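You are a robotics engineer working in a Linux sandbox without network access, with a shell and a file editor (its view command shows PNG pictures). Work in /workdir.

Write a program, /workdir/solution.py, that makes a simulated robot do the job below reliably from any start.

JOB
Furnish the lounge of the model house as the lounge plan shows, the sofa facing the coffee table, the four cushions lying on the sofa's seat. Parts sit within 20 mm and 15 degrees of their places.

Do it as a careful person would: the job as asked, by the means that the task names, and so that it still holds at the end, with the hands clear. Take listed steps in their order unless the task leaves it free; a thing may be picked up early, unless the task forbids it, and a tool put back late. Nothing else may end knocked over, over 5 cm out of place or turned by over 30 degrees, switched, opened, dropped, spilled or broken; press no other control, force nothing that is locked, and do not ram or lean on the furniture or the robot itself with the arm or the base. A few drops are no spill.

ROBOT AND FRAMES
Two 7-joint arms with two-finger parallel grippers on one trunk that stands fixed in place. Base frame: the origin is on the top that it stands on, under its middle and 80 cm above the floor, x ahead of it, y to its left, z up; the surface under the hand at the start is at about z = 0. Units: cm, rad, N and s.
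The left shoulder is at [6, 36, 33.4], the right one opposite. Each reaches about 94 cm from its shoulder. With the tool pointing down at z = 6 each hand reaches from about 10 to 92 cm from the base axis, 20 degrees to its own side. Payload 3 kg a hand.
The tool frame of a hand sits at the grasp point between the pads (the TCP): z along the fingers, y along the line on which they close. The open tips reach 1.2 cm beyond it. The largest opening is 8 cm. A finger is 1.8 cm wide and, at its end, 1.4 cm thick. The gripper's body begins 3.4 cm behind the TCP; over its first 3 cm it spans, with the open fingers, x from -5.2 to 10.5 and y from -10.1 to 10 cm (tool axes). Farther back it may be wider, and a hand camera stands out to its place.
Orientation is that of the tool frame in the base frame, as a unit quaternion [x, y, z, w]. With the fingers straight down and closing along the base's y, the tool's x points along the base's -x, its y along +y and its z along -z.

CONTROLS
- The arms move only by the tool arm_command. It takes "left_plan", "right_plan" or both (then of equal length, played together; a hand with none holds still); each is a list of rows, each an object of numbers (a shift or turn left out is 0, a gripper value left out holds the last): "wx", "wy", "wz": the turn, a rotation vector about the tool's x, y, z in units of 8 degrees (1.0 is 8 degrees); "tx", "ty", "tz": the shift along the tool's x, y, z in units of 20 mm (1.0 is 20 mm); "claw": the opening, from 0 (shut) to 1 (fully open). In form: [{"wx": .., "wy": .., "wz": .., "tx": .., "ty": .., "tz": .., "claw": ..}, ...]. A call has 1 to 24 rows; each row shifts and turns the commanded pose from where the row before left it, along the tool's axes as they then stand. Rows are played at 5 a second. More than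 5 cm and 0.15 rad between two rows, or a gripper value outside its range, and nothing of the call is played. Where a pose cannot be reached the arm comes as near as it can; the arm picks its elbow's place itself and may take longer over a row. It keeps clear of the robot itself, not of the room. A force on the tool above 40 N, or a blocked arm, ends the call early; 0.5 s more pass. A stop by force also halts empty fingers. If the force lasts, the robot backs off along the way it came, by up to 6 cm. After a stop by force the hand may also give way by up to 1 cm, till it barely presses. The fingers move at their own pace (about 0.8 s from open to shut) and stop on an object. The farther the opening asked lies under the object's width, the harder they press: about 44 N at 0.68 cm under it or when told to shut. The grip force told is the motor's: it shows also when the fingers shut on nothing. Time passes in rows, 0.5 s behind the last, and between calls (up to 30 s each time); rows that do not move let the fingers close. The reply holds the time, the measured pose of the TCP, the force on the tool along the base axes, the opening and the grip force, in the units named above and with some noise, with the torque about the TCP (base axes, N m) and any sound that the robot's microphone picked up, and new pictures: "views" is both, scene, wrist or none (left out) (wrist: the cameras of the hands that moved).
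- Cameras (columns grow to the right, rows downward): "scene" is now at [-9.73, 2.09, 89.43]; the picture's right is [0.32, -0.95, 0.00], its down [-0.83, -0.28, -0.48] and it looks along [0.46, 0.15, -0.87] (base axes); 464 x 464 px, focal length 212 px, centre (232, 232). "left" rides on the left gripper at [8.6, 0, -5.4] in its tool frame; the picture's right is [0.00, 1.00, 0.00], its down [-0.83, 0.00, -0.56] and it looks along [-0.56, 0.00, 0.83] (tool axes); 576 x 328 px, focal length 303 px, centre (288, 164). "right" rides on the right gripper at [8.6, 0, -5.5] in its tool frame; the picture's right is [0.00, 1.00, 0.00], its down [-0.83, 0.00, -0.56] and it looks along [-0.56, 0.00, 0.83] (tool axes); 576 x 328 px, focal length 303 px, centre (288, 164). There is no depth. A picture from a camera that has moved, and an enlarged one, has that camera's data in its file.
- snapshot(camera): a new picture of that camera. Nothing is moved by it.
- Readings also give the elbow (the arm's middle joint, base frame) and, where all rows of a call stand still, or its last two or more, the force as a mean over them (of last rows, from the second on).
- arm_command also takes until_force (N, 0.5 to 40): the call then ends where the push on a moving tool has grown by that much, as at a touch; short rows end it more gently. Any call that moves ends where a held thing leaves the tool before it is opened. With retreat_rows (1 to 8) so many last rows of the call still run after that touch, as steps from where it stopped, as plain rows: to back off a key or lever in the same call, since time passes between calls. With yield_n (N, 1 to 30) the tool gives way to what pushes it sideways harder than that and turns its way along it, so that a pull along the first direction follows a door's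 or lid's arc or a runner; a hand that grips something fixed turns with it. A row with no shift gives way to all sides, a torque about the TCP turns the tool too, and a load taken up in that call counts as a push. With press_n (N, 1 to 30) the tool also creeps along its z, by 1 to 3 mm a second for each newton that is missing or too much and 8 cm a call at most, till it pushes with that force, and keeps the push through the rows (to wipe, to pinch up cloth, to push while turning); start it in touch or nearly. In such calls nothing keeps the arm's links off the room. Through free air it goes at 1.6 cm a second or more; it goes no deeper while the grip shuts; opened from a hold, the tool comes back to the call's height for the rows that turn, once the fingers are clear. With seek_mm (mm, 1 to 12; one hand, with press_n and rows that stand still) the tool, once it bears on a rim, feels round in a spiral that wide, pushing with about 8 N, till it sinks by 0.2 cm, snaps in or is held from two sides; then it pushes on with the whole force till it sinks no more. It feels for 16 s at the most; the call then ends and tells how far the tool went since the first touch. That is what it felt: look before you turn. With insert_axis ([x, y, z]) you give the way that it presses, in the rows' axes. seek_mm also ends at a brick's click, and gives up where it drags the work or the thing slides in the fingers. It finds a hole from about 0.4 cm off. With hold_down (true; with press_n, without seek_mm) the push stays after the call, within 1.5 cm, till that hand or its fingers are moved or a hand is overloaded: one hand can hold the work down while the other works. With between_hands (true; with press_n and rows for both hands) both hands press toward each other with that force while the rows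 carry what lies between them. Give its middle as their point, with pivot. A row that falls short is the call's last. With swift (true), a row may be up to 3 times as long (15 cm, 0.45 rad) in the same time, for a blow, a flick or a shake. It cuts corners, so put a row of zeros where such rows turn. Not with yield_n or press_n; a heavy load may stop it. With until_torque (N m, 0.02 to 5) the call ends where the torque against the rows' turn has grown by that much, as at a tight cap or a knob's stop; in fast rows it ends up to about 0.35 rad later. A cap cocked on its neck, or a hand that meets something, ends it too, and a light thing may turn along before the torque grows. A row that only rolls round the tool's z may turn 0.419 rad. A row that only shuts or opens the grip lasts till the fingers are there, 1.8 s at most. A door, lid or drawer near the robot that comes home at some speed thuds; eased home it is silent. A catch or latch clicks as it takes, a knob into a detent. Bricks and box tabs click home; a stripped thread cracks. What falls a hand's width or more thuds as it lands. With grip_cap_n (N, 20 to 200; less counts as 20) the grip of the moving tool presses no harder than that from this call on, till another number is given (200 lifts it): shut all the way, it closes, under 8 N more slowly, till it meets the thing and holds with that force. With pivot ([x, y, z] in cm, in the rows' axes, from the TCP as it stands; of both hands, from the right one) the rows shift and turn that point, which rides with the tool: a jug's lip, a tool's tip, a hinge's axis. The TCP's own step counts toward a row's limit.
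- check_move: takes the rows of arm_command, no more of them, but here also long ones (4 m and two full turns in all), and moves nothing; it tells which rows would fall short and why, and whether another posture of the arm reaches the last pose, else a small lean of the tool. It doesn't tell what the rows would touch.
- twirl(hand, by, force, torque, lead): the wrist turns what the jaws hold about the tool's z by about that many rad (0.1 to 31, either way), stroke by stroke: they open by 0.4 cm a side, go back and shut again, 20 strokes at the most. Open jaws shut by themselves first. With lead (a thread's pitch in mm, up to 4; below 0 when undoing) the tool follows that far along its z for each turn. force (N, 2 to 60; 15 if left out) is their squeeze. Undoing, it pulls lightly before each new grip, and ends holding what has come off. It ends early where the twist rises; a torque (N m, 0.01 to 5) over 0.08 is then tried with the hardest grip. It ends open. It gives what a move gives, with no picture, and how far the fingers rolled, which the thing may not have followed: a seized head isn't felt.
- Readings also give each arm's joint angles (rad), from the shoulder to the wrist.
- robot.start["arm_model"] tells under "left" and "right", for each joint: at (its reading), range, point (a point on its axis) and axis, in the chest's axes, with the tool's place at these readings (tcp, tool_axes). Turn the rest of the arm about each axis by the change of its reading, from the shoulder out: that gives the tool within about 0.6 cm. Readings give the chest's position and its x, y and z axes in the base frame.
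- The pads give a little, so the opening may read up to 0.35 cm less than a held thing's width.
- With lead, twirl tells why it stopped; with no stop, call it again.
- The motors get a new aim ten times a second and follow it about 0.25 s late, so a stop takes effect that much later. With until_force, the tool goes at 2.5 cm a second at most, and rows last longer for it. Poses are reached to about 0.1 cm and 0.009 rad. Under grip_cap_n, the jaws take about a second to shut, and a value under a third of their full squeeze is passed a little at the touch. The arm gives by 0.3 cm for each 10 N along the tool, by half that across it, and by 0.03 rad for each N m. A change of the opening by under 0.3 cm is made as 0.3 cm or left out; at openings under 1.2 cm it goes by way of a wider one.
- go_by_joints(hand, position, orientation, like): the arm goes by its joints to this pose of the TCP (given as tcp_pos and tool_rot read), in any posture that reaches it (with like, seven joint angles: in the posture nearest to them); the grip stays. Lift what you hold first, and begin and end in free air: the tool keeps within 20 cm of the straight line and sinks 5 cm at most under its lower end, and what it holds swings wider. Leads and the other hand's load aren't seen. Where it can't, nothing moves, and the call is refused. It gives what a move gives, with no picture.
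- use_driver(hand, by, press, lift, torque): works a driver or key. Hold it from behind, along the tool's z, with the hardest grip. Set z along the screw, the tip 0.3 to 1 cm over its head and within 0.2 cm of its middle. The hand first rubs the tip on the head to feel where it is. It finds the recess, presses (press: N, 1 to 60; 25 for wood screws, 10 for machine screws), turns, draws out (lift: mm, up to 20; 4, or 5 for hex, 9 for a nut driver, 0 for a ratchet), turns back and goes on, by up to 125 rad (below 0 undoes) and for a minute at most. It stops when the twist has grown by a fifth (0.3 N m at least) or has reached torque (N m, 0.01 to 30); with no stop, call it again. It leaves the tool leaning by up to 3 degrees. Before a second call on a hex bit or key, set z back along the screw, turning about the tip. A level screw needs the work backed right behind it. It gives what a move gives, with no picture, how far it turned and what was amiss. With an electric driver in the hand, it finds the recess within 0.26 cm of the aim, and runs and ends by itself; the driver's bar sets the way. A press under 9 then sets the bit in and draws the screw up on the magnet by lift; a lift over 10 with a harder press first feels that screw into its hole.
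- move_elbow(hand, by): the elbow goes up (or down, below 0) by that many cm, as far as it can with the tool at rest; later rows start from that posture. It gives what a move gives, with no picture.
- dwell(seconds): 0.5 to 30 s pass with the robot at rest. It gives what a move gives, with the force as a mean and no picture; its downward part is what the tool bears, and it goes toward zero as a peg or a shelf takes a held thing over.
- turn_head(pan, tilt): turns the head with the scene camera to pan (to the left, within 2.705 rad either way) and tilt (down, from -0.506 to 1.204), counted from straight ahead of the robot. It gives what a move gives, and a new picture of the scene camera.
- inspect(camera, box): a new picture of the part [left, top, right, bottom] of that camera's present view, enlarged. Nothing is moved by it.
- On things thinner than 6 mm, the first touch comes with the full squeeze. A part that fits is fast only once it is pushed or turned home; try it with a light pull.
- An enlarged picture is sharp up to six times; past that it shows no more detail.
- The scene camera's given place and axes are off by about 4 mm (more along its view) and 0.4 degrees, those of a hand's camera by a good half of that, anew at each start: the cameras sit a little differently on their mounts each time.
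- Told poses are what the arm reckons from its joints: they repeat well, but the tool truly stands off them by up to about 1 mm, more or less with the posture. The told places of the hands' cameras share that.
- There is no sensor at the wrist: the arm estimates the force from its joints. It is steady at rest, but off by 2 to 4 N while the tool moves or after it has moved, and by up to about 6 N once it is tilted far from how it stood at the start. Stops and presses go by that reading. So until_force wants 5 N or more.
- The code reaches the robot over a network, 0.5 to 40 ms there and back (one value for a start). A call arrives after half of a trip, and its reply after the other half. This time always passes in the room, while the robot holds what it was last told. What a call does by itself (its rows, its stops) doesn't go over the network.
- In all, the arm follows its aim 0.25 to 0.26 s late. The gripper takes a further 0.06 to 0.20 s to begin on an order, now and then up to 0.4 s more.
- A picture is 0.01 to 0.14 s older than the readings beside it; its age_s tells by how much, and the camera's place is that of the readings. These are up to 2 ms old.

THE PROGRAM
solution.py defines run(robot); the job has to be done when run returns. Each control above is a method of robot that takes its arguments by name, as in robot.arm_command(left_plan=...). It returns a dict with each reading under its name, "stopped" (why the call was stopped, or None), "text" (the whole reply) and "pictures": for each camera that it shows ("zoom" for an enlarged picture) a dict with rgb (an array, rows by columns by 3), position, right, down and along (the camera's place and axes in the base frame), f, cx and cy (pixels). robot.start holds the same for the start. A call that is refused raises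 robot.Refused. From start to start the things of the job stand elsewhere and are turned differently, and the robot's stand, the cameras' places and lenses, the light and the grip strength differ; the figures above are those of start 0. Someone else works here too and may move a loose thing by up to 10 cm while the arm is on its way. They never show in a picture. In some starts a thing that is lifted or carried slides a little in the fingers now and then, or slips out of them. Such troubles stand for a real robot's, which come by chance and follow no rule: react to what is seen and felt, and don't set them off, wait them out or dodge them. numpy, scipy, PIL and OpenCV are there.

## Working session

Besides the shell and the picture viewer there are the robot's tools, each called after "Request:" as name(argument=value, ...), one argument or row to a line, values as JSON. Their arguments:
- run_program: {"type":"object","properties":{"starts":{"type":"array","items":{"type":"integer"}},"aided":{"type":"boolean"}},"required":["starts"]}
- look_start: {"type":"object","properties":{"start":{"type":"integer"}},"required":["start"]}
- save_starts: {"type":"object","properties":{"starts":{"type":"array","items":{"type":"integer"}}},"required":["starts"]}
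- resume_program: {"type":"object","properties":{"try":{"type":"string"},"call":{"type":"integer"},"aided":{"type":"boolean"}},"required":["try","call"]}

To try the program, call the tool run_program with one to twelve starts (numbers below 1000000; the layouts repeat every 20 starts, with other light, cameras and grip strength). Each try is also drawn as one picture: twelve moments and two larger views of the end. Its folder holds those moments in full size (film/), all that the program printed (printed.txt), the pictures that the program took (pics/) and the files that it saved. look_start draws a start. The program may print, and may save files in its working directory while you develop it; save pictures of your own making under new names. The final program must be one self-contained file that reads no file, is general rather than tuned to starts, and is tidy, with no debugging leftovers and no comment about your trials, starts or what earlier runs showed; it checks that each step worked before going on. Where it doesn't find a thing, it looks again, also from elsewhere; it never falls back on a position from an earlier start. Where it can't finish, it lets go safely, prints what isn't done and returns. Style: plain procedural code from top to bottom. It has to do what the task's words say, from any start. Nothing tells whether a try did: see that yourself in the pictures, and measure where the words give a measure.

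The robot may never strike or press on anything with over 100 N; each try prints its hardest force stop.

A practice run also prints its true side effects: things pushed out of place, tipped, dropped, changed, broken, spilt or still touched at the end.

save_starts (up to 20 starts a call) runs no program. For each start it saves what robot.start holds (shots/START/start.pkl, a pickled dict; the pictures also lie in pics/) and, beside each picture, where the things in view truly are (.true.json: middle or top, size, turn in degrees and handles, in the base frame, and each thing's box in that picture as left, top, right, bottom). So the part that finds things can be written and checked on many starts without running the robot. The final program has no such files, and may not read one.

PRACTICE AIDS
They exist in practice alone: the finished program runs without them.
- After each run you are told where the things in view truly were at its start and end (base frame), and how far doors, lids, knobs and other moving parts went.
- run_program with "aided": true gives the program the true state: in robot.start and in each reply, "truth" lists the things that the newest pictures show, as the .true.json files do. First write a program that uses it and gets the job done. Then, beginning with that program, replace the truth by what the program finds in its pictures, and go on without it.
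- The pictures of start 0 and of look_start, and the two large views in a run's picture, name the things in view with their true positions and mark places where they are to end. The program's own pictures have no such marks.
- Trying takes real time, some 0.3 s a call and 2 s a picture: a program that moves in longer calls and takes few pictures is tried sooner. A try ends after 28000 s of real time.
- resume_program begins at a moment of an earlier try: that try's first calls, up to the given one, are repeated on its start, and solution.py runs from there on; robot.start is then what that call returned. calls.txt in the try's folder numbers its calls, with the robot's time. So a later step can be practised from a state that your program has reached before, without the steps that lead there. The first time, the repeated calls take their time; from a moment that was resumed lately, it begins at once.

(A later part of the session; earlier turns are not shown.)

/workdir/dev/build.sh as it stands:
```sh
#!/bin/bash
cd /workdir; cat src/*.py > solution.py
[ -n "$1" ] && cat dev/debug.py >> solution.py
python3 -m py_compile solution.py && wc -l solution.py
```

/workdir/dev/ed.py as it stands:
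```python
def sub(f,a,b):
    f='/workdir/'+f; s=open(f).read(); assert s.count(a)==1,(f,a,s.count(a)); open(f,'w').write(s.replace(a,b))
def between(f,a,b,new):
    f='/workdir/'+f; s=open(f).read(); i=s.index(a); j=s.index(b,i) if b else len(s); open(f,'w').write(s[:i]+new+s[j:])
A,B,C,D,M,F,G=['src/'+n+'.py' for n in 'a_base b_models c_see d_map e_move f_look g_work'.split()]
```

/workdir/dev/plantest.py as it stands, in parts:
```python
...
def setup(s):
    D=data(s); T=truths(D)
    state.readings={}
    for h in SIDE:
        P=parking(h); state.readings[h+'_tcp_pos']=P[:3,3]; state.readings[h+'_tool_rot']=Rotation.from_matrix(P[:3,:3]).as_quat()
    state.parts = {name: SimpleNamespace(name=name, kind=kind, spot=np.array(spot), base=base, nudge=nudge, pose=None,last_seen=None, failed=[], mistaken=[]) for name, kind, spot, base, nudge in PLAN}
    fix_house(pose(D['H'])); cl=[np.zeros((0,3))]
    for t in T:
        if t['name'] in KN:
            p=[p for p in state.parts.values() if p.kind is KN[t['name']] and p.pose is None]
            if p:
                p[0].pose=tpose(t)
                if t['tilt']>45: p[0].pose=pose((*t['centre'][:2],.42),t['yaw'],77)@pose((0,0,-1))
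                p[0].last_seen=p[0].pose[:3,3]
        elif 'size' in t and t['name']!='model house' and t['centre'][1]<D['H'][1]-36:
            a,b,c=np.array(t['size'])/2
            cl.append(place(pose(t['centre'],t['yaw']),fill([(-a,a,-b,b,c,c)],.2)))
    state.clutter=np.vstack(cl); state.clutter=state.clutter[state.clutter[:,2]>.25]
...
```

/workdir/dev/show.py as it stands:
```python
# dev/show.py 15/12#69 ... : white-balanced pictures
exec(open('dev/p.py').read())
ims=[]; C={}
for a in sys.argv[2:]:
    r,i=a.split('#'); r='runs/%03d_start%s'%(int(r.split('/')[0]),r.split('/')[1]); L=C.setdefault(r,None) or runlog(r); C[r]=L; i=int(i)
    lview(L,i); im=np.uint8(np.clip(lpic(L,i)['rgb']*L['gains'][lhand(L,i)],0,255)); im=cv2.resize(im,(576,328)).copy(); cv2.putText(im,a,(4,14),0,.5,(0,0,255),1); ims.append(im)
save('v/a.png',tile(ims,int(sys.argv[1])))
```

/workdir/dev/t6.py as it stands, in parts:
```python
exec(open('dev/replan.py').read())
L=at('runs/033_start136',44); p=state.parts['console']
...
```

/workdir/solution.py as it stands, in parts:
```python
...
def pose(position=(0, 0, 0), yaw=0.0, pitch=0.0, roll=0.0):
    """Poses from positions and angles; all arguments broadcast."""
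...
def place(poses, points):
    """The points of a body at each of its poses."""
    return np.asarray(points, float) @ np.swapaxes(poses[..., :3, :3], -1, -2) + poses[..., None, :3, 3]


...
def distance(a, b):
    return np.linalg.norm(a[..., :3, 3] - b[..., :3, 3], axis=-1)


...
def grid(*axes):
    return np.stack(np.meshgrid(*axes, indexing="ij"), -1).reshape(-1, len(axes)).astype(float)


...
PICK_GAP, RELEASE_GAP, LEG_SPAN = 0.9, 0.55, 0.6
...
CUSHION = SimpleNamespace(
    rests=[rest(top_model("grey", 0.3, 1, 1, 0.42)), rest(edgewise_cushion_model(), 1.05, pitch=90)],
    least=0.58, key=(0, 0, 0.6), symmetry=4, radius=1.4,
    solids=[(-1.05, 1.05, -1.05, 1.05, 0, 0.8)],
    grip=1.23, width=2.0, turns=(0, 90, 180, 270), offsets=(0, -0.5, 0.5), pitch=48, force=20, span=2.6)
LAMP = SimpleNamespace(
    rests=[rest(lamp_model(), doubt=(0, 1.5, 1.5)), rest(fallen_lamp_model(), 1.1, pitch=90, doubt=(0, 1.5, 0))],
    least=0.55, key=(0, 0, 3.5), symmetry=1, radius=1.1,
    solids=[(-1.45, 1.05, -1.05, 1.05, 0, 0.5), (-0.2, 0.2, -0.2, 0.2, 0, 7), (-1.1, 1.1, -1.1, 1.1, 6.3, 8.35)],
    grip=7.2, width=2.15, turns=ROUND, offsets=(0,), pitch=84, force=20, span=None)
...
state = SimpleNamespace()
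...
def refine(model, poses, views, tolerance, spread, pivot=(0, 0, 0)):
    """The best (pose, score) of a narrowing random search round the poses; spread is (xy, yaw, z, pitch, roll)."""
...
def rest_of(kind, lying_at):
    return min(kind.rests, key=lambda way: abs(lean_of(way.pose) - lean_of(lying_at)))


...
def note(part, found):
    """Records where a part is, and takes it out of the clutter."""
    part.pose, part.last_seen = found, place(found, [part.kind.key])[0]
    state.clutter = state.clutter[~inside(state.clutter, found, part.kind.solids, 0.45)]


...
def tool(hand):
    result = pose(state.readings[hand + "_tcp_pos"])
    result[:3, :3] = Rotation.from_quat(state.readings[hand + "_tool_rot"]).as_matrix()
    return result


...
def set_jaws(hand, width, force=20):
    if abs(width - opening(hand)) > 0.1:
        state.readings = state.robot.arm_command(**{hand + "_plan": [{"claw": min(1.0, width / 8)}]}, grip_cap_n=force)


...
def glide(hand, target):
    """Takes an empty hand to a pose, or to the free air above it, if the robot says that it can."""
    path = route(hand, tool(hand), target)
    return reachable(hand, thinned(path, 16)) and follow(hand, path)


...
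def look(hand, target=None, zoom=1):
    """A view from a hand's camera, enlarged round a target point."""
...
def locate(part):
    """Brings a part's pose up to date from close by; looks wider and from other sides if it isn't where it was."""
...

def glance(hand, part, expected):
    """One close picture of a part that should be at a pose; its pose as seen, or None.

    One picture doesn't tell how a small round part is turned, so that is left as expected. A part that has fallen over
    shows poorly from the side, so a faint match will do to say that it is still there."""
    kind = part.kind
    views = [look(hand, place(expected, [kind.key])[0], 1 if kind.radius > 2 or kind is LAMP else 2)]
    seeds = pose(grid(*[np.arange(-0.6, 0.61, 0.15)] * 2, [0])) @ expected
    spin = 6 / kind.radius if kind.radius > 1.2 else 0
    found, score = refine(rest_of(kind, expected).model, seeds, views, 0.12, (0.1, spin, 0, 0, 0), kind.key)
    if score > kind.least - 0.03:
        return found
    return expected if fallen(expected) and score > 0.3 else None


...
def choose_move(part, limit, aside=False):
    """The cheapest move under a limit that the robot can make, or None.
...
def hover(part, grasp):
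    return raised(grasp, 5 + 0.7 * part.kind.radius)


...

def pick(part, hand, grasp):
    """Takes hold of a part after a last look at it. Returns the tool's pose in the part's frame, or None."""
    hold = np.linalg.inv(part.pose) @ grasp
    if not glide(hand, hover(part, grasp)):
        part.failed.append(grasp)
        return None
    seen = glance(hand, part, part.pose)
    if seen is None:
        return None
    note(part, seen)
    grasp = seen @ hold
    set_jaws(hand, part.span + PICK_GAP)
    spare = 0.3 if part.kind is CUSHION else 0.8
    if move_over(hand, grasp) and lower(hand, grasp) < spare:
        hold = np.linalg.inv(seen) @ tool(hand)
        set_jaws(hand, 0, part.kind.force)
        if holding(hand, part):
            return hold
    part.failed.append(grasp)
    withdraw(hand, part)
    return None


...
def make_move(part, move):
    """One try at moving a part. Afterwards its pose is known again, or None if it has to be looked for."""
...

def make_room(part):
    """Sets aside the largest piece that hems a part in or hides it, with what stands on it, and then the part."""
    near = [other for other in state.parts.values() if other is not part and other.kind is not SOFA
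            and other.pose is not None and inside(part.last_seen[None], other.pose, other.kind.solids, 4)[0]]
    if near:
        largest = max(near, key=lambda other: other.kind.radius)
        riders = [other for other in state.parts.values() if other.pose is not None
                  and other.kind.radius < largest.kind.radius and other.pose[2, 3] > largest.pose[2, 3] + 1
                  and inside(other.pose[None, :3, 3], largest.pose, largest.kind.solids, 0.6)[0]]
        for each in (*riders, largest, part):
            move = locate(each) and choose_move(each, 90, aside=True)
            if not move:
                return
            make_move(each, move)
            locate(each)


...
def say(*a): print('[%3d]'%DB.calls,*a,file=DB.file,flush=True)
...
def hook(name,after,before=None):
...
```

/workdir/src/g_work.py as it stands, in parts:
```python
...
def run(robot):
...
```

```bash
cd /workdir && grep -a "PARKED\|BYJOINTS\|upright" runs/034_start136/log.txt runs/035_start123/log.txt runs/03[45]*/printed.txt | cut -c1-170; for r in runs/034_start136 runs/035_start123 runs/033_start135 runs/033_start138 runs/031_start104 runs/031_start105; do echo $r $(grep -c go_by_joints $r/calls.txt) $(grep -a -c "PARKED ODD" $r/log.txt); done; grep -a -h "PARKED ODD" runs/03[0-3]*/log.txt | cut -c8-100 | sort | uniq -c | sort -k3 | head -40; cat dev/arm.py | head -40
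```

```text
runs/034_start136/log.txt:[394]    BYJOINTS right [32.14, -61.96, 60.12] [0.721, -0.951, -0.698, 1.808, -0.634, 2.058, 0.454]
runs/034_start136/log.txt:[553]    BYJOINTS left [31.78, 62.14, 59.76] [-2.457, 0.944, 2.443, 1.824, -0.616, 2.044, 0.442]
runs/035_start123/log.txt:[171]    BYJOINTS left [31.89, 62.1, 59.88] [-2.47, 0.929, 2.443, 1.819, -0.609, 2.037, 0.433]
runs/035_start123/log.txt:[320]    BYJOINTS left [31.87, 62.11, 60.01] [1.513, 0.621, -2.632, 1.859, 0.297, 1.836, -0.597]
runs/034_start136 20 0
runs/035_start123 10 0
runs/033_start135 19 0
runs/033_start138 11 0
runs/031_start104 15 0
runs/031_start105 17 0
      1  PARKED ODD left [1.407, 0.283, -1.765, 2.19, -0.782, 2.131, -0.874]
exec(open('dev/p.py').read())
S=pickle.load(open(sorted(glob.glob('shots/*/start.pkl'))[0],'rb')); AM=S['arm_model']
def fk(hand,q):
    m=AM[hand]; J=[dict(point=a,axis=b,at=c) for a,b,c in zip(m['point'],m['axis'],m['at'])]; T=pose((0,0,33.4)); out=[]
    for j,a in zip(J,q):
        p=np.array(j['point'],float); ax=np.array(j['axis'],float)
        out.append((place(T,[p])[0],T[:3,:3]@ax))
        R=np.eye(4); R[:3,:3]=Rotation.from_rotvec(ax*(a-j['at'])).as_matrix(); T=T@pose(p)@R@pose(-p)
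    return out,place(T,[m['tcp']])[0]
def wrist(hand,q):
    J,t=fk(hand,q); p5,a5=J[4]; p6,a6=J[5]; c=p6+a6*((p5-p6)@a6); return c,a6,a5
def cyl(c,a,s,r):
    u=np.cross(a,[.3,.5,.8]); u/=np.linalg.norm(u); v=np.cross(a,u); t=np.linspace(0,6.283,30)[:,None]
    return c+a*s+r*(np.cos(t)*u+np.sin(t)*v)
if __name__=='__main__':
    pass
    O=pickle.load(open('runs/018_start1/hand.pkl','rb'))[:1]+pickle.load(open('runs/019_start1/hand.pkl','rb'))[::4]; ims=[]
    for p,T,q in O:
        v=make_view(p,SimpleNamespace(shift=np.zeros(3),gains=np.ones(3)),[]); im=np.ascontiguousarray(p['rgb'])
        c,a,_=wrist('right',q); print(fk('right',q)[1],T[:3,3],c,a)
        for s,col in ((-10,(255,0,0)),(-5,(255,160,0)),(0,(0,200,0)),(5,(0,200,255)),(10,(0,0,255))):
            cv2.polylines(im,[np.int32(project(v,cyl(c,a,s,5.5)))],True,col,1)
        ims.append(im)
    save('v/a.png',tile(ims,3))
```

```bash
cd /workdir && python3 - <<'E'
exec(open('dev/ed.py').read())
sub(G,"other.kind.solids, 4)[0]]","other.kind.solids, 5)[0]]")
E
cat > dev/seed.py <<'E'

# ======== practice only: what the program knew at 033_start123 call 331
_furnish=furnish
def furnish():
    P=state.parts; blue=[p.pose for p in P.values() if p.kind is CUSHION and p.pose is not None and p.pose[2,3]<.5][0]
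    note(P['back blue cushion'],blue); note(P['back grey cushion'],pose((46.1,46.6,3.3))); note(P['front grey cushion'],pose((41.8,47,3.3)))
    P['front blue cushion'].pose=None; P['front blue cushion'].last_seen=np.array([39,44.6,5.])
    _furnish()
hook('make_room',lambda o,p: say('ROOM DONE',p.name),lambda p: say('MAKE ROOM',p.name))
E
dev/build.sh debug; cat dev/seed.py >> solution.py
```

```text
1261 solution.py
```

Request:
resume_program(
  try="033_start123",
  call=331,
  aided=true,
)

```text
start 123: the program ran to its end; ended at 1855 s after 1014 calls; force stops 0; side effects: none; picture: runs/036_start123/film.png
truly, at the start (base frame, cm): miniature grey sofa middle [30.0, 58.0, 3.2], turned 0.0 degrees; miniature console table middle [35.3, 14.4, 1.9], turned -84.0 degrees; miniature floor lamp middle [30.5, -5.2, 4.2], turned 108.0 degrees; miniature coffee table middle [39.9, 5.2, 1.1], turned -80.0 degrees; miniature box tree middle [59.7, 46.3, 12.8], turned -90.0 degrees; keep box lid middle [65.6, -5.0, 5.9], turned to -0.0 degrees (shut 0.0, open 105.0); miniature armchair middle [48.0, 5.5, 1.8], turned -10.0 degrees; model house middle [45.0, 56.0, 20.6], turned -90.0 degrees; miniature armchair middle [47.5, 13.5, 1.8], turned 5.0 degrees; miniature rug middle [62.4, 11.2, 0.1], its own corners [[55.4, 16.7, 0.1], [55.3, 6.8, 0.1], [69.2, 6.0, 0.1], [69.3, 15.8, 0.1]], 100% lying open; wooden keep box middle [66.0, -5.0, 2.8], turned -90.0 degrees; floor veneer strip middle [52.0, -2.5, 0.1], turned 0.0 degrees; floor veneer strip middle [52.0, -5.7, 0.1], turned 2.0 degrees; miniature log middle [58.9, 47.8, 4.7], turned -90.0 degrees; miniature log middle [59.0, 48.5, 4.4], turned -90.0 degrees; miniature log middle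 [58.7, 47.0, 4.4], turned -90.0 degrees
truly, at the end (base frame, cm): miniature grey sofa middle [44.1, 45.7, 3.2], turned -90.0 degrees; miniature cushion middle [39.6, 41.1, 1.6], turned -145.0 degrees; miniature cushion middle [46.0, 47.0, 3.7], turned 0.0 degrees; miniature cushion middle [41.8, 46.9, 3.7], turned -180.0 degrees; miniature cushion middle [49.8, 46.9, 3.7], turned 179.0 degrees; miniature console table middle [44.0, 31.0, 3.1], turned -90.0 degrees; miniature floor lamp middle [54.4, 39.1, 5.4], turned -89.0 degrees; miniature coffee table middle [44.1, 54.1, 2.3], turned -90.0 degrees
truly, parts that move: keep box lid turns from 0 (shut) to 105 (open) degrees: -0 at the start, -0 to -0 on the way, -0 at the end; curing box door turns from 0 (shut) to 115 (open) degrees: 0 at the start, 0 to 0 on the way, 0 at the end; miniature lamp switch slides from 0 (shut) to 4 (open) mm: 0 at the start, 0 to 0 on the way, 0 at the end
Not done: front blue cushion, console, palm
```

```bash
cd /workdir && grep -a "ROOM\|plan\|MOVED\|STOP\|FAILED\|END" runs/036_start123/log.txt | cut -c1-170; awk '/MOVED console/{f=1} f' runs/036_start123/log.txt | cut -c1-260 | head -24
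```

```text
[ 76]  plan back blue cushion direct/via [14.6, 6.8, 11.8] right pick [20.5, 12.0, 1.2] yaw 97 lean 0 drop [37.1, 11.0, 1.2] yaw 90 lean 0
[ 84]    STOP arm_command stopped in row 13 (right hand): the force on the tool changed by as much as was asked; the commanded pose now lies on the row's line, as far alo
[ 96] MOVED back blue cushion False t=153 clock 826
[111]  plan back blue cushion direct/via [3.8, 6.8, 11.8] left pick [37.1, 10.9, 1.2] yaw -90 lean 0 drop [50.0, 46.9, 4.5] yaw -0 lean 0
[132] MOVED back blue cushion True t=198 clock 884
[142]  plan front blue cushion direct/via [127.9, 131.6, 136.6] NONE
[153]  plan palm direct/via [3.9, 4.0, 9.0] left pick [19.1, 7.3, 1.4] yaw 175 lean 12 drop [47.7, 39.4, 6.3] yaw 62 lean 12
[170]    STOP arm_command stopped in row 11 (left hand): the force on the tool changed by as much as was asked; the commanded pose now lies on the row's line, as far alon
[176] MOVED palm True t=259 clock 955
[502] MAKE ROOM front blue cushion
[513]  plan ASIDE palm direct/via [0.0, 3.0, 8.0] left pick [47.9, 39.5, 6.3] yaw 48 lean 0 drop [38.1, 12.0, 1.4] yaw 5 lean 0
[526]    STOP arm_command stopped in row 11 (left hand): the force on the tool changed by as much as was asked; the commanded pose now lies on the row's line, as far alon
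[532] MOVED palm False t=576 clock 1293
[553]  plan ASIDE console direct/via [8.0, 11.6] left pick [45.1, 39.4, 4.8] yaw 0 lean 0 drop [45.1, 31.0, 4.8] yaw 0 lean 0
[567]    STOP arm_command stopped in row 10 (left hand): the force on the tool changed by as much as was asked; the commanded pose now lies on the row's line, as far alon
[573] MOVED console False t=619 clock 1348
[594]  plan ASIDE front blue cushion direct/via [124.1, 127.3, 12.2] left ASKEW pick [39.7, 41.0, 2.4] yaw -90 lean 0 drop [40.1, -2.0, 1.2] yaw -90 lean 0
[597]   pick FAILED w 8.0
[597] MOVED front blue cushion False t=638 clock 1368
[607] ROOM DONE front blue cushion
[617]  plan console direct/via [101.7, 105.3] NONE
[617] MAKE ROOM console
[617] ROOM DONE console
[641]  plan front blue cushion direct/via [127.9, 131.6, 16.5] left ASKEW pick [39.7, 41.1, 2.4] yaw -90 lean 0 drop [40.1, -2.0, 1.2] yaw -125 lean 0
[644]   pick FAILED w 8.0
[644] MOVED front blue cushion False t=687 clock 1421
[655]  plan front blue cushion direct/via [127.9, 131.6, 16.5] left ASKEW pick [39.7, 41.1, 2.4] yaw -90 lean 0 drop [40.1, -2.0, 1.2] yaw -126 lean 0
[658]   pick FAILED w 8.0
[658] MOVED front blue cushion False t=703 clock 1439
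[669]  plan front blue cushion direct/via [127.9, 131.6, 16.5] left ASKEW pick [39.7, 41.0, 2.4] yaw -90 lean 0 drop [40.1, -2.0, 1.2] yaw -125 lean 0
[672]   pick FAILED w 8.0
[672] MOVED front blue cushion False t=719 clock 1456
[683]  plan front blue cushion direct/via [127.9, 131.6, 16.5] left ASKEW pick [39.7, 41.1, 2.4] yaw -90 lean 0 drop [40.1, -2.0, 1.2] yaw -125 lean 0
[686]   pick FAILED w 8.0
[686] MOVED front blue cushion False t=734 clock 1472
[686] MAKE ROOM front blue cushion
[697]  plan ASIDE front grey cushion direct/via [8.0, 11.0, 14.8] left pick [42.2, 47.0, 4.5] yaw -1 lean 0 drop [40.1, 6.0, 1.2] yaw 0 lean 0
[716] MOVED front grey cushion False t=774 clock 1519
[737]  plan ASIDE front blue cushion direct/via [124.1, 127.3, 12.2] left ASKEW pick [39.7, 41.1, 2.4] yaw -90 lean 0 drop [34.1, 8.0, 1.2] yaw -90 lean 0
[740]   pick FAILED w 8.0
[740] MOVED front blue cushion False t=794 clock 1542
[750] ROOM DONE front blue cushion
[760]  plan console direct/via [101.7, 105.3] NONE
[760] MAKE ROOM console
[760] ROOM DONE console
[781]  plan front grey cushion direct/via [3.6, 6.6, 11.5] left pick [40.1, 5.9, 1.2] yaw -90 lean 0 drop [42.0, 47.0, 4.5] yaw -0 lean 0
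[788]    STOP arm_command stopped in row 11 (left hand): the force on the tool changed by as much as was asked; the commanded pose now lies on the row's line, as far alon
[801] MOVED front grey cushion True t=863 clock 1622
[812]  plan front blue cushion direct/via [127.9, 131.6, 16.5] left ASKEW pick [39.7, 41.0, 2.4] yaw -90 lean 0 drop [34.1, 8.0, 1.2] yaw -126 lean 0
[815]   pick FAILED w 7.99
[815] MOVED front blue cushion False t=877 clock 1636
[826]  plan front blue cushion direct/via [127.9, 131.6, 16.5] left ASKEW pick [39.7, 41.1, 2.4] yaw -90 lean 0 drop [34.1, 8.0, 1.2] yaw -126 lean 0
[829]   pick FAILED w 7.99
[829] MOVED front blue cushion False t=889 clock 1653
[840]  plan front blue cushion direct/via [127.9, 131.6, 16.5] left ASKEW pick [39.7, 41.1, 2.4] yaw -90 lean 0 drop [34.1, 8.0, 1.2] yaw -126 lean 0
[843]   pick FAILED w 7.99
[843] MOVED front blue cushion False t=903 clock 1670
[854]  plan front blue cushion direct/via [127.9, 131.6, 16.5] left ASKEW pick [39.7, 41.1, 2.4] yaw -90 lean 0 drop [34.1, 8.0, 1.2] yaw -125 lean 0
[857]   pick FAILED w 7.99
[857] MOVED front blue cushion False t=915 clock 1686
[857] MAKE ROOM front blue cushion
[868]  plan ASIDE front grey cushion direct/via [8.1, 11.1, 14.8] left pick [42.0, 46.9, 4.5] yaw -0 lean 0 drop [34.1, 8.0, 1.2] yaw -0 lean 0
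[874]    STOP arm_command stopped in row 20 (left hand): the force on the tool changed by as much as was asked; the commanded pose now lies on the row's line, as far alon
[878]   pick FAILED w 7.97
[878] MOVED front grey cushion True t=934 clock 1714
[899]  plan ASIDE front blue cushion direct/via [124.1, 127.3, 12.2] left ASKEW pick [39.7, 41.1, 2.4] yaw -90 lean 0 drop [34.1, 8.0, 1.2] yaw -90 lean 0
[902]   pick FAILED w 7.97
[902] MOVED front blue cushion False t=951 clock 1735
[912] ROOM DONE front blue cushion
[922]  plan console direct/via [103.5, 107.1] NONE
[922] MAKE ROOM console
[922] ROOM DONE console
[943]  plan front blue cushion direct/via [127.9, 131.6, 16.5] left ASKEW pick [39.7, 41.1, 2.4] yaw -90 lean 0 drop [34.1, 8.0, 1.2] yaw -125 lean 0
[946]   pick FAILED w 7.97
[946] MOVED front blue cushion False t=987 clock 1776
[957]  plan front blue cushion direct/via [127.9, 131.6, 16.5] left ASKEW pick [39.7, 41.0, 2.4] yaw -90 lean 0 drop [34.1, 8.0, 1.2] yaw -126 lean 0
[960]   pick FAILED w 7.97
[960] MOVED front blue cushion False t=1000 clock 1792
[971]  plan front blue cushion direct/via [127.9, 131.6, 16.5] left ASKEW pick [39.7, 41.1, 2.4] yaw -90 lean 0 drop [34.1, 8.0, 1.2] yaw -125 lean 0
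[974]   pick FAILED w 7.97
[974] MOVED front blue cushion False t=1012 clock 1808
[985]  plan front blue cushion direct/via [127.9, 131.6, 16.5] left ASKEW pick [39.7, 41.0, 2.4] yaw -90 lean 0 drop [34.1, 8.0, 1.2] yaw -125 lean 0
[988]   pick FAILED w 7.97
[988] MOVED front blue cushion False t=1025 clock 1824
[998]  plan console direct/via [103.5, 107.1] NONE
[1014] END t=1048 cpu=236 rss=404
[573] MOVED console False t=619 clock 1348
[583]  scan [44.2, 31.0, 4.9] 1.4 0 views [190, 191, 192, 193]
[583]    search console table 0.77 err 0.18,-0.01,-0.05 yaw 0 lean 0/0; 0.41
[593]  scan [39.7, 41.0, 1.8] 2.0 0 views [194, 195, 196, 197]
[593]    search cushion 0.87 err 0.08,-0.05,0.00 yaw 0 lean 0/0 tint 0.24; 0.55 err -3.94,1.71,4.55 yaw -39 lean 90/0 tint 0.11; 0.55 err 0.35,-0.29,0.65 yaw -35 lean 90/0 tint 0.25; 0.52; 0.52; 0.51
[594]  plan ASIDE front blue cushion direct/via [124.1, 127.3, 12.2] left ASKEW pick [39.7, 41.0, 2.4] yaw -90 lean 0 drop [40.1, -2.0, 1.2] yaw -90 lean 0
[597]   glance front blue cushion #198 0.32 err -0.10,-0.19,0.00 yaw 9 lean 0/0 REJECTED
[597]   pick FAILED w 8.0
[597] MOVED front blue cushion False t=638 clock 1368
[607]  scan [39.7, 41.0, 1.8] 2.0 0 views [199, 200, 201, 202]
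[607]    search cushion 0.88 err 0.08,-0.05,0.00 yaw 0 lean 0/0 tint 0.24; 0.54 err -3.98,1.73,4.55 yaw -31 lean 90/0 tint -0.39; 0.53 err -0.55,0.34,0.65 yaw -20 lean 90/0 tint 0.23; 0.53 err 0.35,-0.29,0.65 yaw -35 lean 90/0 tint 0.24; 0.51; 0.51
[607] ROOM DONE front blue cushion
[617]  scan [44.2, 31.0, 4.9] 1.4 0 views [203, 204, 205, 206]
[617]    search console table 0.79 err 0.14,0.01,-0.05 yaw 0 lean 0/0; 0.41
[617]  plan console direct/via [101.7, 105.3] NONE
[617] MAKE ROOM console
[617] ROOM DONE console
[627]  scan [45.1, 46.0, 3.0] 1.4 90 views [207, 208, 209, 210]
[627]    search floor lamp 0.75 err 0.05,0.03,-0.05 yaw 0 lean 0/0; 0.35
[627]    search grey sofa 0.83 err -0.13,-0.07,-0.05 yaw 0 lean 0/0; 0.62
[627]    search cushion 0.75 err 0.03,0.02,-0.00 yaw -0 lean 0/0 tint 0.24; 0.50; 0.46; 0.44; 0.42; 0.41
[627]    search cushion 0.73 err 0.02,0.06,-0.00 yaw 0 lean 0/0 tint 0.06; 0.45; 0.45; 0.45; 0.43; 0.41
[627]    search cushion 0.70 err 0.03,0.08,-0.00 yaw 1 lean 0/0 tint 0.06; 0.46; 0.44; 0.43; 0.43; 0.43
[627]    search coffee table 0.82 err -0.05,-0.03,-0.05 yaw 0 lean 0/0; 0.45
```

```bash
cd /workdir && python3 dev/show.py 2 36/123#198 36/123#199
```

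```text
(no output)
```

View /workdir/v/a.png

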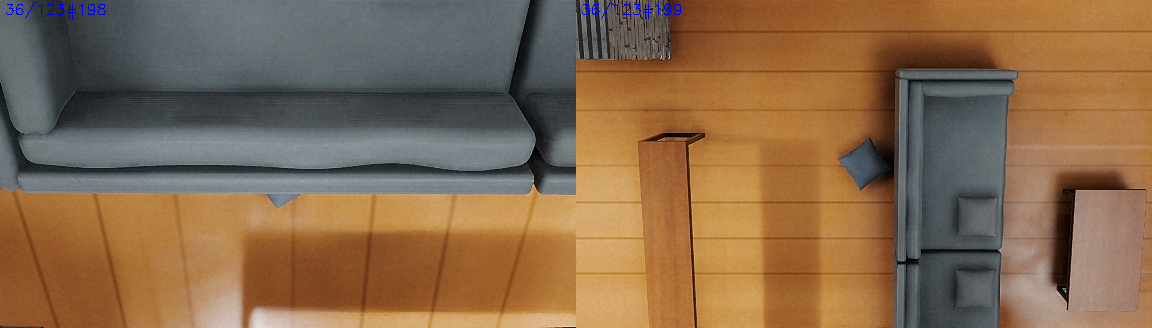

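```bash
cd /workdir && python3 - <<'E'
exec(open('dev/ed.py').read())
between(F,'def glance(',None,'''def glance(hand, part, expected):
    """One close picture of a part that should be at a pose; its pose as seen, or None.

    One picture doesn't tell how a small round part is turned, so that is left as expected."""
    kind = part.kind
    views = [look(hand, place(expected, [kind.key])[0], 1 if kind.radius > 2 or kind is LAMP else 2)]
    seeds = pose(grid(*[np.arange(-0.6, 0.61, 0.15)] * 2, [0])) @ expected
    spin = 6 / kind.radius if kind.radius > 1.2 else 0
    found, score = refine(rest_of(kind, expected).model, seeds, views, 0.12, (0.1, spin, 0, 0, 0), kind.key)
    return found if score > kind.least - 0.03 else None
''')
between(G,'def pick(','    set_jaws(hand, part.span + PICK_GAP)','''def pick(part, hand, grasp):
    """Takes hold of a part after a last look at it. Returns the tool's pose in the part's frame, or None.

    A part that this look misses has to be found again. If it is then still in the same place, it was only hidden."""
    hold = np.linalg.inv(part.pose) @ grasp
    if not glide(hand, hover(part, grasp)):
        part.failed.append(grasp)
        return None
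    seen = glance(hand, part, part.pose)
    if seen is not None:
        note(part, seen)
    elif all(distance(part.pose, earlier) > 0.5 for earlier in part.missed):
        part.missed.append(part.pose)
        return None
    grasp = part.pose @ hold
''')
sub(G,"hold = np.linalg.inv(seen) @ tool(hand)","hold = np.linalg.inv(part.pose) @ tool(hand)")
sub(G,"failed=[], mistaken=[])","failed=[], missed=[], mistaken=[])")
sub(G,'''        for each in (*riders, largest, part):
            move = locate(each) and choose_move(each, 90, aside=True)
            if not move:
                return
            make_move(each, move)
            locate(each)
''','''        for each in (*riders, largest, part):
            if not set_aside(each):
                return
''')
sub(G,'''def make_room(part):''','''def set_aside(part):
    """Takes a part to a free spot; True if it has left where it was."""
    origin = part.last_seen
    for _ in range(4):
        if not locate(part):
            break
        if part.moves_made > before and np.linalg.norm(part.last_seen - origin) > 3:
            return True
    return False


def make_room(part):''')
between(G,'def set_aside(','def make_room','''def set_aside(part):
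    """Takes a part to a free spot; True if it has left where it was."""
    origin = part.pose if locate(part) else None
    for _ in range(3):
        move = None if part.pose is None else choose_move(part, 90, aside=True)
        if move is None:
            break
        make_move(part, move)
        if locate(part) and distance(part.pose, origin) > 3:
            return True
    return False


''')
for f in ('dev/replan.py','dev/plantest.py'): sub(f,"failed=[], mistaken=[])","failed=[], missed=[], mistaken=[])")
E
dev/build.sh debug; cat dev/seed.py >> solution.py
```

```text
1272 solution.py
```

Request:
resume_program(
  try="033_start123",
  call=331,
  aided=true,
)

```text
start 123: the program ran to its end; ended at 1808 s after 867 calls; force stops 0; side effects: none; picture: runs/037_start123/film.png
truly, at the start (base frame, cm): miniature grey sofa middle [30.0, 58.0, 3.2], turned 0.0 degrees; miniature console table middle [35.3, 14.4, 1.9], turned -84.0 degrees; miniature floor lamp middle [30.5, -5.2, 4.2], turned 108.0 degrees; miniature coffee table middle [39.9, 5.2, 1.1], turned -80.0 degrees; miniature box tree middle [59.7, 46.3, 12.8], turned -90.0 degrees; keep box lid middle [65.6, -5.0, 5.9], turned to -0.0 degrees (shut 0.0, open 105.0); miniature armchair middle [48.0, 5.5, 1.8], turned -10.0 degrees; model house middle [45.0, 56.0, 20.6], turned -90.0 degrees; miniature armchair middle [47.5, 13.5, 1.8], turned 5.0 degrees; miniature rug middle [62.4, 11.2, 0.1], its own corners [[55.4, 16.7, 0.1], [55.3, 6.8, 0.1], [69.2, 6.0, 0.1], [69.3, 15.8, 0.1]], 100% lying open; wooden keep box middle [66.0, -5.0, 2.8], turned -90.0 degrees; floor veneer strip middle [52.0, -2.5, 0.1], turned 0.0 degrees; floor veneer strip middle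 [52.0, -5.7, 0.1], turned 2.0 degrees; miniature log middle [58.9, 47.8, 4.7], turned -90.0 degrees; miniature log middle [59.0, 48.5, 4.4], turned -90.0 degrees; miniature log middle [58.7, 47.0, 4.4], turned -90.0 degrees
truly, at the end (base frame, cm): miniature grey sofa middle [44.1, 45.6, 3.2], turned -90.0 degrees; miniature cushion middle [38.0, 46.8, 3.7], turned -89.0 degrees; miniature cushion middle [46.0, 47.0, 3.7], turned 0.0 degrees; miniature cushion middle [42.0, 47.0, 3.7], turned 90.0 degrees; miniature cushion middle [50.0, 47.1, 3.7], turned 180.0 degrees; miniature console table middle [43.8, 39.3, 3.1], turned -90.0 degrees; miniature potted palm middle [47.3, 39.3, 6.0], turned -91.0 degrees; miniature floor lamp middle [54.4, 39.1, 5.4], turned -89.0 degrees; miniature coffee table middle [44.1, 54.1, 2.3], turned -90.0 degrees
truly, parts that move: keep box lid turns from 0 (shut) to 105 (open) degrees: -0 at the start, -0 to -0 on the way, -0 at the end; curing box door turns from 0 (shut) to 115 (open) degrees: 0 at the start, 0 to 0 on the way, 0 at the end; miniature lamp switch slides from 0 (shut) to 4 (open) mm: 0 at the start, 0 to 0 on the way, 0 at the end
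The lounge is furnished as the plan shows.
```

```bash
cd /workdir && grep -a "ROOM\|END\|FAILED" runs/037_start123/log.txt | cut -c1-120; for r in runs/016_start3 runs/016_start5; do grep -a "miniature\|tip\|END" $r/log.txt | cut -c1-130 | head -5; tail -1 $r/calls.txt; done; dev/build.sh debug; cp -r src dev/src_v9
```

```text
[197]   pick FAILED w 8.0
[608] MAKE ROOM front blue cushion
[706]   pick FAILED w 7.96
[747] ROOM DONE front blue cushion
[867] END t=978 cpu=214 rss=362
[ 80] miniature floor lamp [([34.3, -9.2, 1.3], 88, 49.0)]
[117] miniature console table [([35.9, 7.8, 1.9], 180, 102.0)]
[156] miniature potted palm [([18.8, 5.9, 0.6], 74, -18.0)]
[165] tip 0 z 1.27 model 1.20 [0.5, -0.2, 0.9]
[170] tip 12 z 1.42 model 1.36 [1.5, 0.0, 3.0]
204 260.2 s arm_command
[ 86] miniature floor lamp [([38.7, -34.1, 1.1], 90, 96.0)]
[126] miniature console table [([33.4, -7.6, 3.1], 180, 91.0)]
[167] miniature potted palm [([29.4, -22.2, 0.7], 77, -44.0)]
[173] tip 0 z 1.27 model 1.20 [-0.8, -0.3, 0.4]
[178] tip 12 z 1.39 model 1.36 [0.0, -0.7, 1.0]
209 273.6 s arm_command
1272 solution.py
```

Request:
resume_program(
  try="016_start3",
  call=156,
  aided=true,
)

```text
start 3: the program ran to its end; ended at 2234 s after 1155 calls; force stops 0; side effects: none; picture: runs/038_start3/film.png
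truly, at the start (base frame, cm): miniature grey sofa middle [30.0, 58.0, 3.2], turned 0.0 degrees; miniature console table middle [35.3, 14.4, 1.9], turned -84.0 degrees; miniature floor lamp middle [30.5, -5.2, 4.2], turned 108.0 degrees; miniature coffee table middle [39.9, 5.1, 1.1], turned -80.0 degrees; miniature box tree middle [59.7, 46.3, 12.8], turned -90.0 degrees; model house middle [45.0, 56.0, 20.6], turned -90.0 degrees; keep box lid middle [65.6, -5.0, 5.9], turned to -0.0 degrees (shut 0.0, open 105.0); miniature log middle [58.9, 47.8, 4.7], turned -90.0 degrees; miniature log middle [59.0, 48.5, 4.4], turned -90.0 degrees; miniature log middle [58.7, 47.0, 4.4], turned -90.0 degrees; miniature log middle [58.7, 48.4, 3.5], turned -90.0 degrees; miniature log middle [58.9, 49.0, 3.4], turned -90.0 degrees; miniature dining chair middle [45.9, 70.9, 3.5], turned -91.0 degrees; miniature dining chair middle [42.4, 71.0, 3.5], turned -90.0 degrees; miniature dining chair middle [39.0, 70.8, 3.5], turned -90.0 degrees; miniature log middle [59.0, 46.5, 3.4], turned -90.0 degrees
truly, at the end (base frame, cm): miniature grey sofa middle [44.1, 45.8, 3.2], turned -90.0 degrees; miniature cushion middle [38.2, 47.3, 3.7], turned 0.0 degrees; miniature cushion middle [45.9, 47.2, 3.7], turned 90.0 degrees; miniature cushion middle [41.9, 47.3, 3.7], turned 0.0 degrees; miniature cushion middle [49.8, 47.1, 3.7], turned -180.0 degrees; miniature console table middle [44.0, 39.5, 3.1], turned 90.0 degrees; miniature potted palm middle [47.6, 39.6, 6.0], turned -95.0 degrees; miniature floor lamp middle [34.9, -9.8, 1.3], turned 61.0 degrees; miniature coffee table middle [44.0, 54.2, 2.3], turned -90.0 degrees
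truly, parts that move: keep box lid turns from 0 (shut) to 105 (open) degrees: -0 at the start, -0 to -0 on the way, -0 at the end; curing box door turns from 0 (shut) to 115 (open) degrees: 0 at the start, 0 to 0 on the way, 0 at the end; miniature lamp switch slides from 0 (shut) to 4 (open) mm: 0 at the start, 0 to 0 on the way, 0 at the end
Not done: lamp
```

```bash
cd /workdir && grep -a "ROOM\|plan\|MOVED\|STOP\|FAILED\|END\|REJ\|pick" runs/038_start3/log.txt | grep -av "cushion\|as much as" | cut -c1-170 | head -70; grep -a "search.*lamp" runs/038_start3/log.txt | cut -c1-150 | head -20
```

```text
[ 75]  plan lamp direct/via [122.9, 36.5] NONE
[ 87]  plan sofa direct/via [3.5, 5.8] left pick [30.1, 59.8, 3.1] yaw 90 lean 0 drop [46.0, 45.8, 3.1] yaw 0 lean 0
[ 96]   pick ok w 5.81
[108] MOVED sofa True t=277 clock 359
[141]   pick ok w 1.92
[181]   pick ok w 1.92
[212]   pick ok w 1.92
[244]   pick ok w 1.92
[246]    STOP arm_command stopped in row 22 (left hand): the held thing left the tool; the commanded pose is now the measured one w [0.49, 8.0]
[270]   pick ok w 1.92
[292]  plan coffee table direct/via [123.7, 126.7] NONE
[302]  plan console direct/via [10.5, 17.5] NONE
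[322]  plan lamp direct/via [155.3, 31.5] NONE
[345]   pick ok w 1.92
[380]   pick ok w 1.92
[402]  plan coffee table direct/via [123.7, 126.7] NONE
[413]  plan console direct/via [10.7, 19.1] left pick [30.3, 5.0, 3.8] yaw -78 lean 54 drop [48.3, 26.6, 4.0] yaw 45 lean 36
[422]   pick ok w 0.16
[436] MOVED console False t=663 clock 880
[450]  plan console direct/via [257.9, 34.3] left pick [48.2, 26.5, 4.0] yaw -136 lean 37 drop [39.8, 35.4, 4.0] yaw 44 lean 37
[460]   pick ok w 0.16
[474] MOVED console False t=722 clock 958
[485]  plan console direct/via [15.9, 27.2] left pick [46.9, 25.2, 3.9] yaw 44 lean 35 drop [40.8, 25.6, 3.4] yaw -45 lean 54
[494]   pick ok w 0.14
[507] MOVED console False t=769 clock 1016
[521]  plan console direct/via [1.9, 5.6] left pick [44.5, 30.3, 4.8] yaw 47 lean 0 drop [44.0, 39.5, 4.8] yaw -0 lean 0
[530]   pick ok w 2.34
[541] MOVED console True t=808 clock 1074
[552]  plan palm direct/via [5.8, 10.5, 15.1] left pick [18.8, 5.6, 1.5] yaw -100 lean 51 drop [20.5, 3.4, 1.6] yaw 135 lean 24
[560]   pick ok w 1.72
[572] MOVED palm False t=859 clock 1137
[588]  plan palm direct/via [1.5, 3.9, 8.8] left pick [20.3, 4.0, 1.4] yaw -71 lean 0 drop [47.6, 39.5, 6.3] yaw 38 lean 0
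[596]   pick ok w 1.72
[608] MOVED palm True t=906 clock 1206
[633]  plan lamp direct/via [125.4, 26.7] right pick [36.5, -11.4, 1.4] yaw -46 lean 4 drop [23.1, 9.2, 1.4] yaw 89 lean 4
[645]   pick FAILED w 8.0
[645] MOVED lamp False t=961 clock 1269
[665]  plan lamp direct/via [118.5, 19.3] right pick [36.7, -11.6, 1.4] yaw 135 lean 4 drop [38.2, -5.0, 1.4] yaw -180 lean 4
[677]   pick FAILED w 8.0
[677] MOVED lamp False t=1013 clock 1332
[692]  plan lamp direct/via [147.4, 41.6] NONE
[707]  plan coffee table direct/via [1.3, 4.3] left pick [39.9, 5.0, 2.0] yaw 9 lean 0 drop [44.0, 54.2, 3.2] yaw 0 lean 0
[716]   pick ok w 3.74
[728] MOVED coffee table True t=1083 clock 1419
[753]  plan lamp direct/via [131.0, 31.6] right pick [36.6, -11.6, 1.4] yaw -44 lean 4 drop [33.9, 9.0, 1.4] yaw 136 lean 4
[765]   pick FAILED w 8.0
[765] MOVED lamp False t=1141 clock 1485
[785]  plan lamp direct/via [130.8, 31.1] right pick [36.7, -11.6, 1.4] yaw 135 lean 3 drop [45.1, -2.1, 1.4] yaw 135 lean 3
[797]   pick FAILED w 7.97
[797] MOVED lamp False t=1190 clock 1547
[817]  plan lamp direct/via [137.3, 37.9] right pick [36.8, -11.7, 1.4] yaw -43 lean 4 drop [34.8, 8.9, 1.4] yaw 137 lean 4
[829]   pick FAILED w 7.96
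[829] MOVED lamp False t=1238 clock 1609
[849]  plan lamp direct/via [135.6, 36.7] right pick [36.9, -11.8, 1.5] yaw 140 lean 3 drop [34.5, 8.7, 1.5] yaw -40 lean 3
[861]   pick FAILED w 7.94
[861] MOVED lamp False t=1287 clock 1671
[890]  plan lamp direct/via [145.4, 45.8] right pick [37.0, -11.7, 1.5] yaw -40 lean 3 drop [34.5, 8.6, 1.5] yaw 140 lean 3
[902]   pick FAILED w 7.98
[902] MOVED lamp False t=1346 clock 1745
[922]  plan lamp direct/via [146.8, 47.8] right pick [37.0, -11.7, 1.5] yaw 142 lean 3 drop [34.4, 8.4, 1.5] yaw -38 lean 3
[934]   pick FAILED w 8.0
[934] MOVED lamp False t=1394 clock 1808
[954]  plan lamp direct/via [154.8, 55.2] right pick [37.1, -11.6, 1.4] yaw -37 lean 3 drop [34.3, 8.3, 1.5] yaw 143 lean 3
[966]   pick FAILED w 8.0
[966] MOVED lamp False t=1450 clock 1870
[986]  plan lamp direct/via [155.2, 56.2] right pick [37.2, -11.6, 1.5] yaw 145 lean 3 drop [34.1, 8.1, 1.5] yaw -35 lean 3
[998]   pick FAILED w 7.96
[998] MOVED lamp False t=1503 clock 1936
[1027]  plan lamp direct/via [155.2, 55.4] right pick [37.3, -11.5, 1.5] yaw -33 lean 3 drop [33.0, 7.9, 1.5] yaw 147 lean 3
[1039]   pick FAILED w 8.0
[ 25]    search floor lamp 0.52 err 14.31,-13.82,0.07 yaw 33 lean 86/88; 0.50
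[ 35]    search floor lamp 0.65 err 0.05,0.00,0.05 yaw 174 lean 86/88; 0.48
[ 45]    search floor lamp 0.61 err 0.04,-0.03,-0.01 yaw 175 lean 87/88; 0.51
[ 55]    search floor lamp 0.54 err 0.04,-0.07,-0.06 yaw 174 lean 88/88; 0.47
[ 75]    search floor lamp 0.72 err -0.01,-0.07,-0.04 yaw 176 lean 88/88; 0.45
[322]    search floor lamp 0.73 err -0.03,-0.06,-0.04 yaw 176 lean 88/88; 0.46
[628]    search floor lamp 0.73 err 0.07,-0.01,-0.04 yaw 175 lean 88/88; 0.46
[660]    search floor lamp 0.72 err 0.11,-0.01,-0.05 yaw 175 lean 88/87; 0.45
[692]    search floor lamp 0.73 err -0.03,0.00,-0.02 yaw 176 lean 87/87; 0.48
[748]    search floor lamp 0.73 err -0.00,-0.02,-0.03 yaw 176 lean 88/87; 0.47
[780]    search floor lamp 0.74 err 0.01,0.03,-0.03 yaw 175 lean 87/87; 0.46
[812]    search floor lamp 0.73 err 0.09,-0.02,-0.03 yaw 175 lean 88/87; 0.47
[844]    search floor lamp 0.69 err -0.02,0.02,0.01 yaw 176 lean 87/87; 0.46
[885]    search floor lamp 0.69 err 0.07,0.06,0.02 yaw 174 lean 87/87; 0.46
[917]    search floor lamp 0.69 err -0.06,-0.01,0.02 yaw 175 lean 87/87; 0.46
[949]    search floor lamp 0.69 err -0.03,-0.08,-0.01 yaw 176 lean 87/87; 0.46
[981]    search floor lamp 0.69 err 0.01,-0.01,0.01 yaw 176 lean 87/87; 0.46
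[1022]    search floor lamp 0.71 err 0.03,0.01,0.02 yaw 175 lean 87/87; 0.47
[1054]    search floor lamp 0.71 err -0.05,-0.05,0.03 yaw 175 lean 87/87; 0.45
[1086]    search floor lamp 0.71 err 0.05,-0.01,-0.05 yaw 177 lean 88/88; 0.48
```

```bash
cd /workdir && grep -a "^\[6[2-7]" runs/038_start3/log.txt | cut -c1-200 | head -18; grep -a "ROOM\|END" runs/038_start3/log.txt; python3 - <<'E'
import re,subprocess
L=open('/workdir/runs/038_start3/log.txt',errors='ignore').read()
g=re.findall(r'glance lamp #(\d+)',L); print(g[:3])
subprocess.run(['python3','dev/show.py','2','38/3#%d'%(int(g[0])-4),'38/3#%s'%g[0],'38/3#%s'%g[1],'38/3#%d'%(int(g[1])-3)])
E
```

```text
[628]  scan [33.8, -8.8, 1.2] 2.0 0 views [139, 140, 141, 142]
[628]    search floor lamp 0.73 err 0.07,-0.01,-0.04 yaw 175 lean 88/88; 0.46
[633]  plan lamp direct/via [125.4, 26.7] right pick [36.5, -11.4, 1.4] yaw -46 lean 4 drop [23.1, 9.2, 1.4] yaw 89 lean 4
[637]   glance lamp #143 0.85 err 0.08,0.10,-0.04 yaw 175 lean 88/88 
[641]    STOP arm_command stopped in row 2 (right hand): the force on the tool changed by as much as was asked; the commanded pose now lies on the row's line, as far along as the tool got w [7.96, 3.0
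[641]   lower stop 0.95 F [-1.1, -0.7, 0.0]
[645]   pick FAILED w 8.0
[645] MOVED lamp False t=961 clock 1269
[660]  scan [33.9, -8.6, 1.2] 2.0 0 views [144, 145, 146, 147]
[660]    search floor lamp 0.72 err 0.11,-0.01,-0.05 yaw 175 lean 88/87; 0.45
[665]  plan lamp direct/via [118.5, 19.3] right pick [36.7, -11.6, 1.4] yaw 135 lean 4 drop [38.2, -5.0, 1.4] yaw -180 lean 4
[669]   glance lamp #148 0.80 err -0.09,0.01,-0.05 yaw 175 lean 88/87 
[673]    STOP arm_command stopped in row 4 (right hand): the force on the tool changed by as much as was asked; the commanded pose now lies on the row's line, as far along as the tool got w [7.96, 3.2
[673]   lower stop 0.98 F [0.1, -2.0, 0.4]
[677]   pick FAILED w 8.0
[677] MOVED lamp False t=1013 clock 1332
[1155] END t=1732 cpu=427 rss=310
['143', '148', '167']
```

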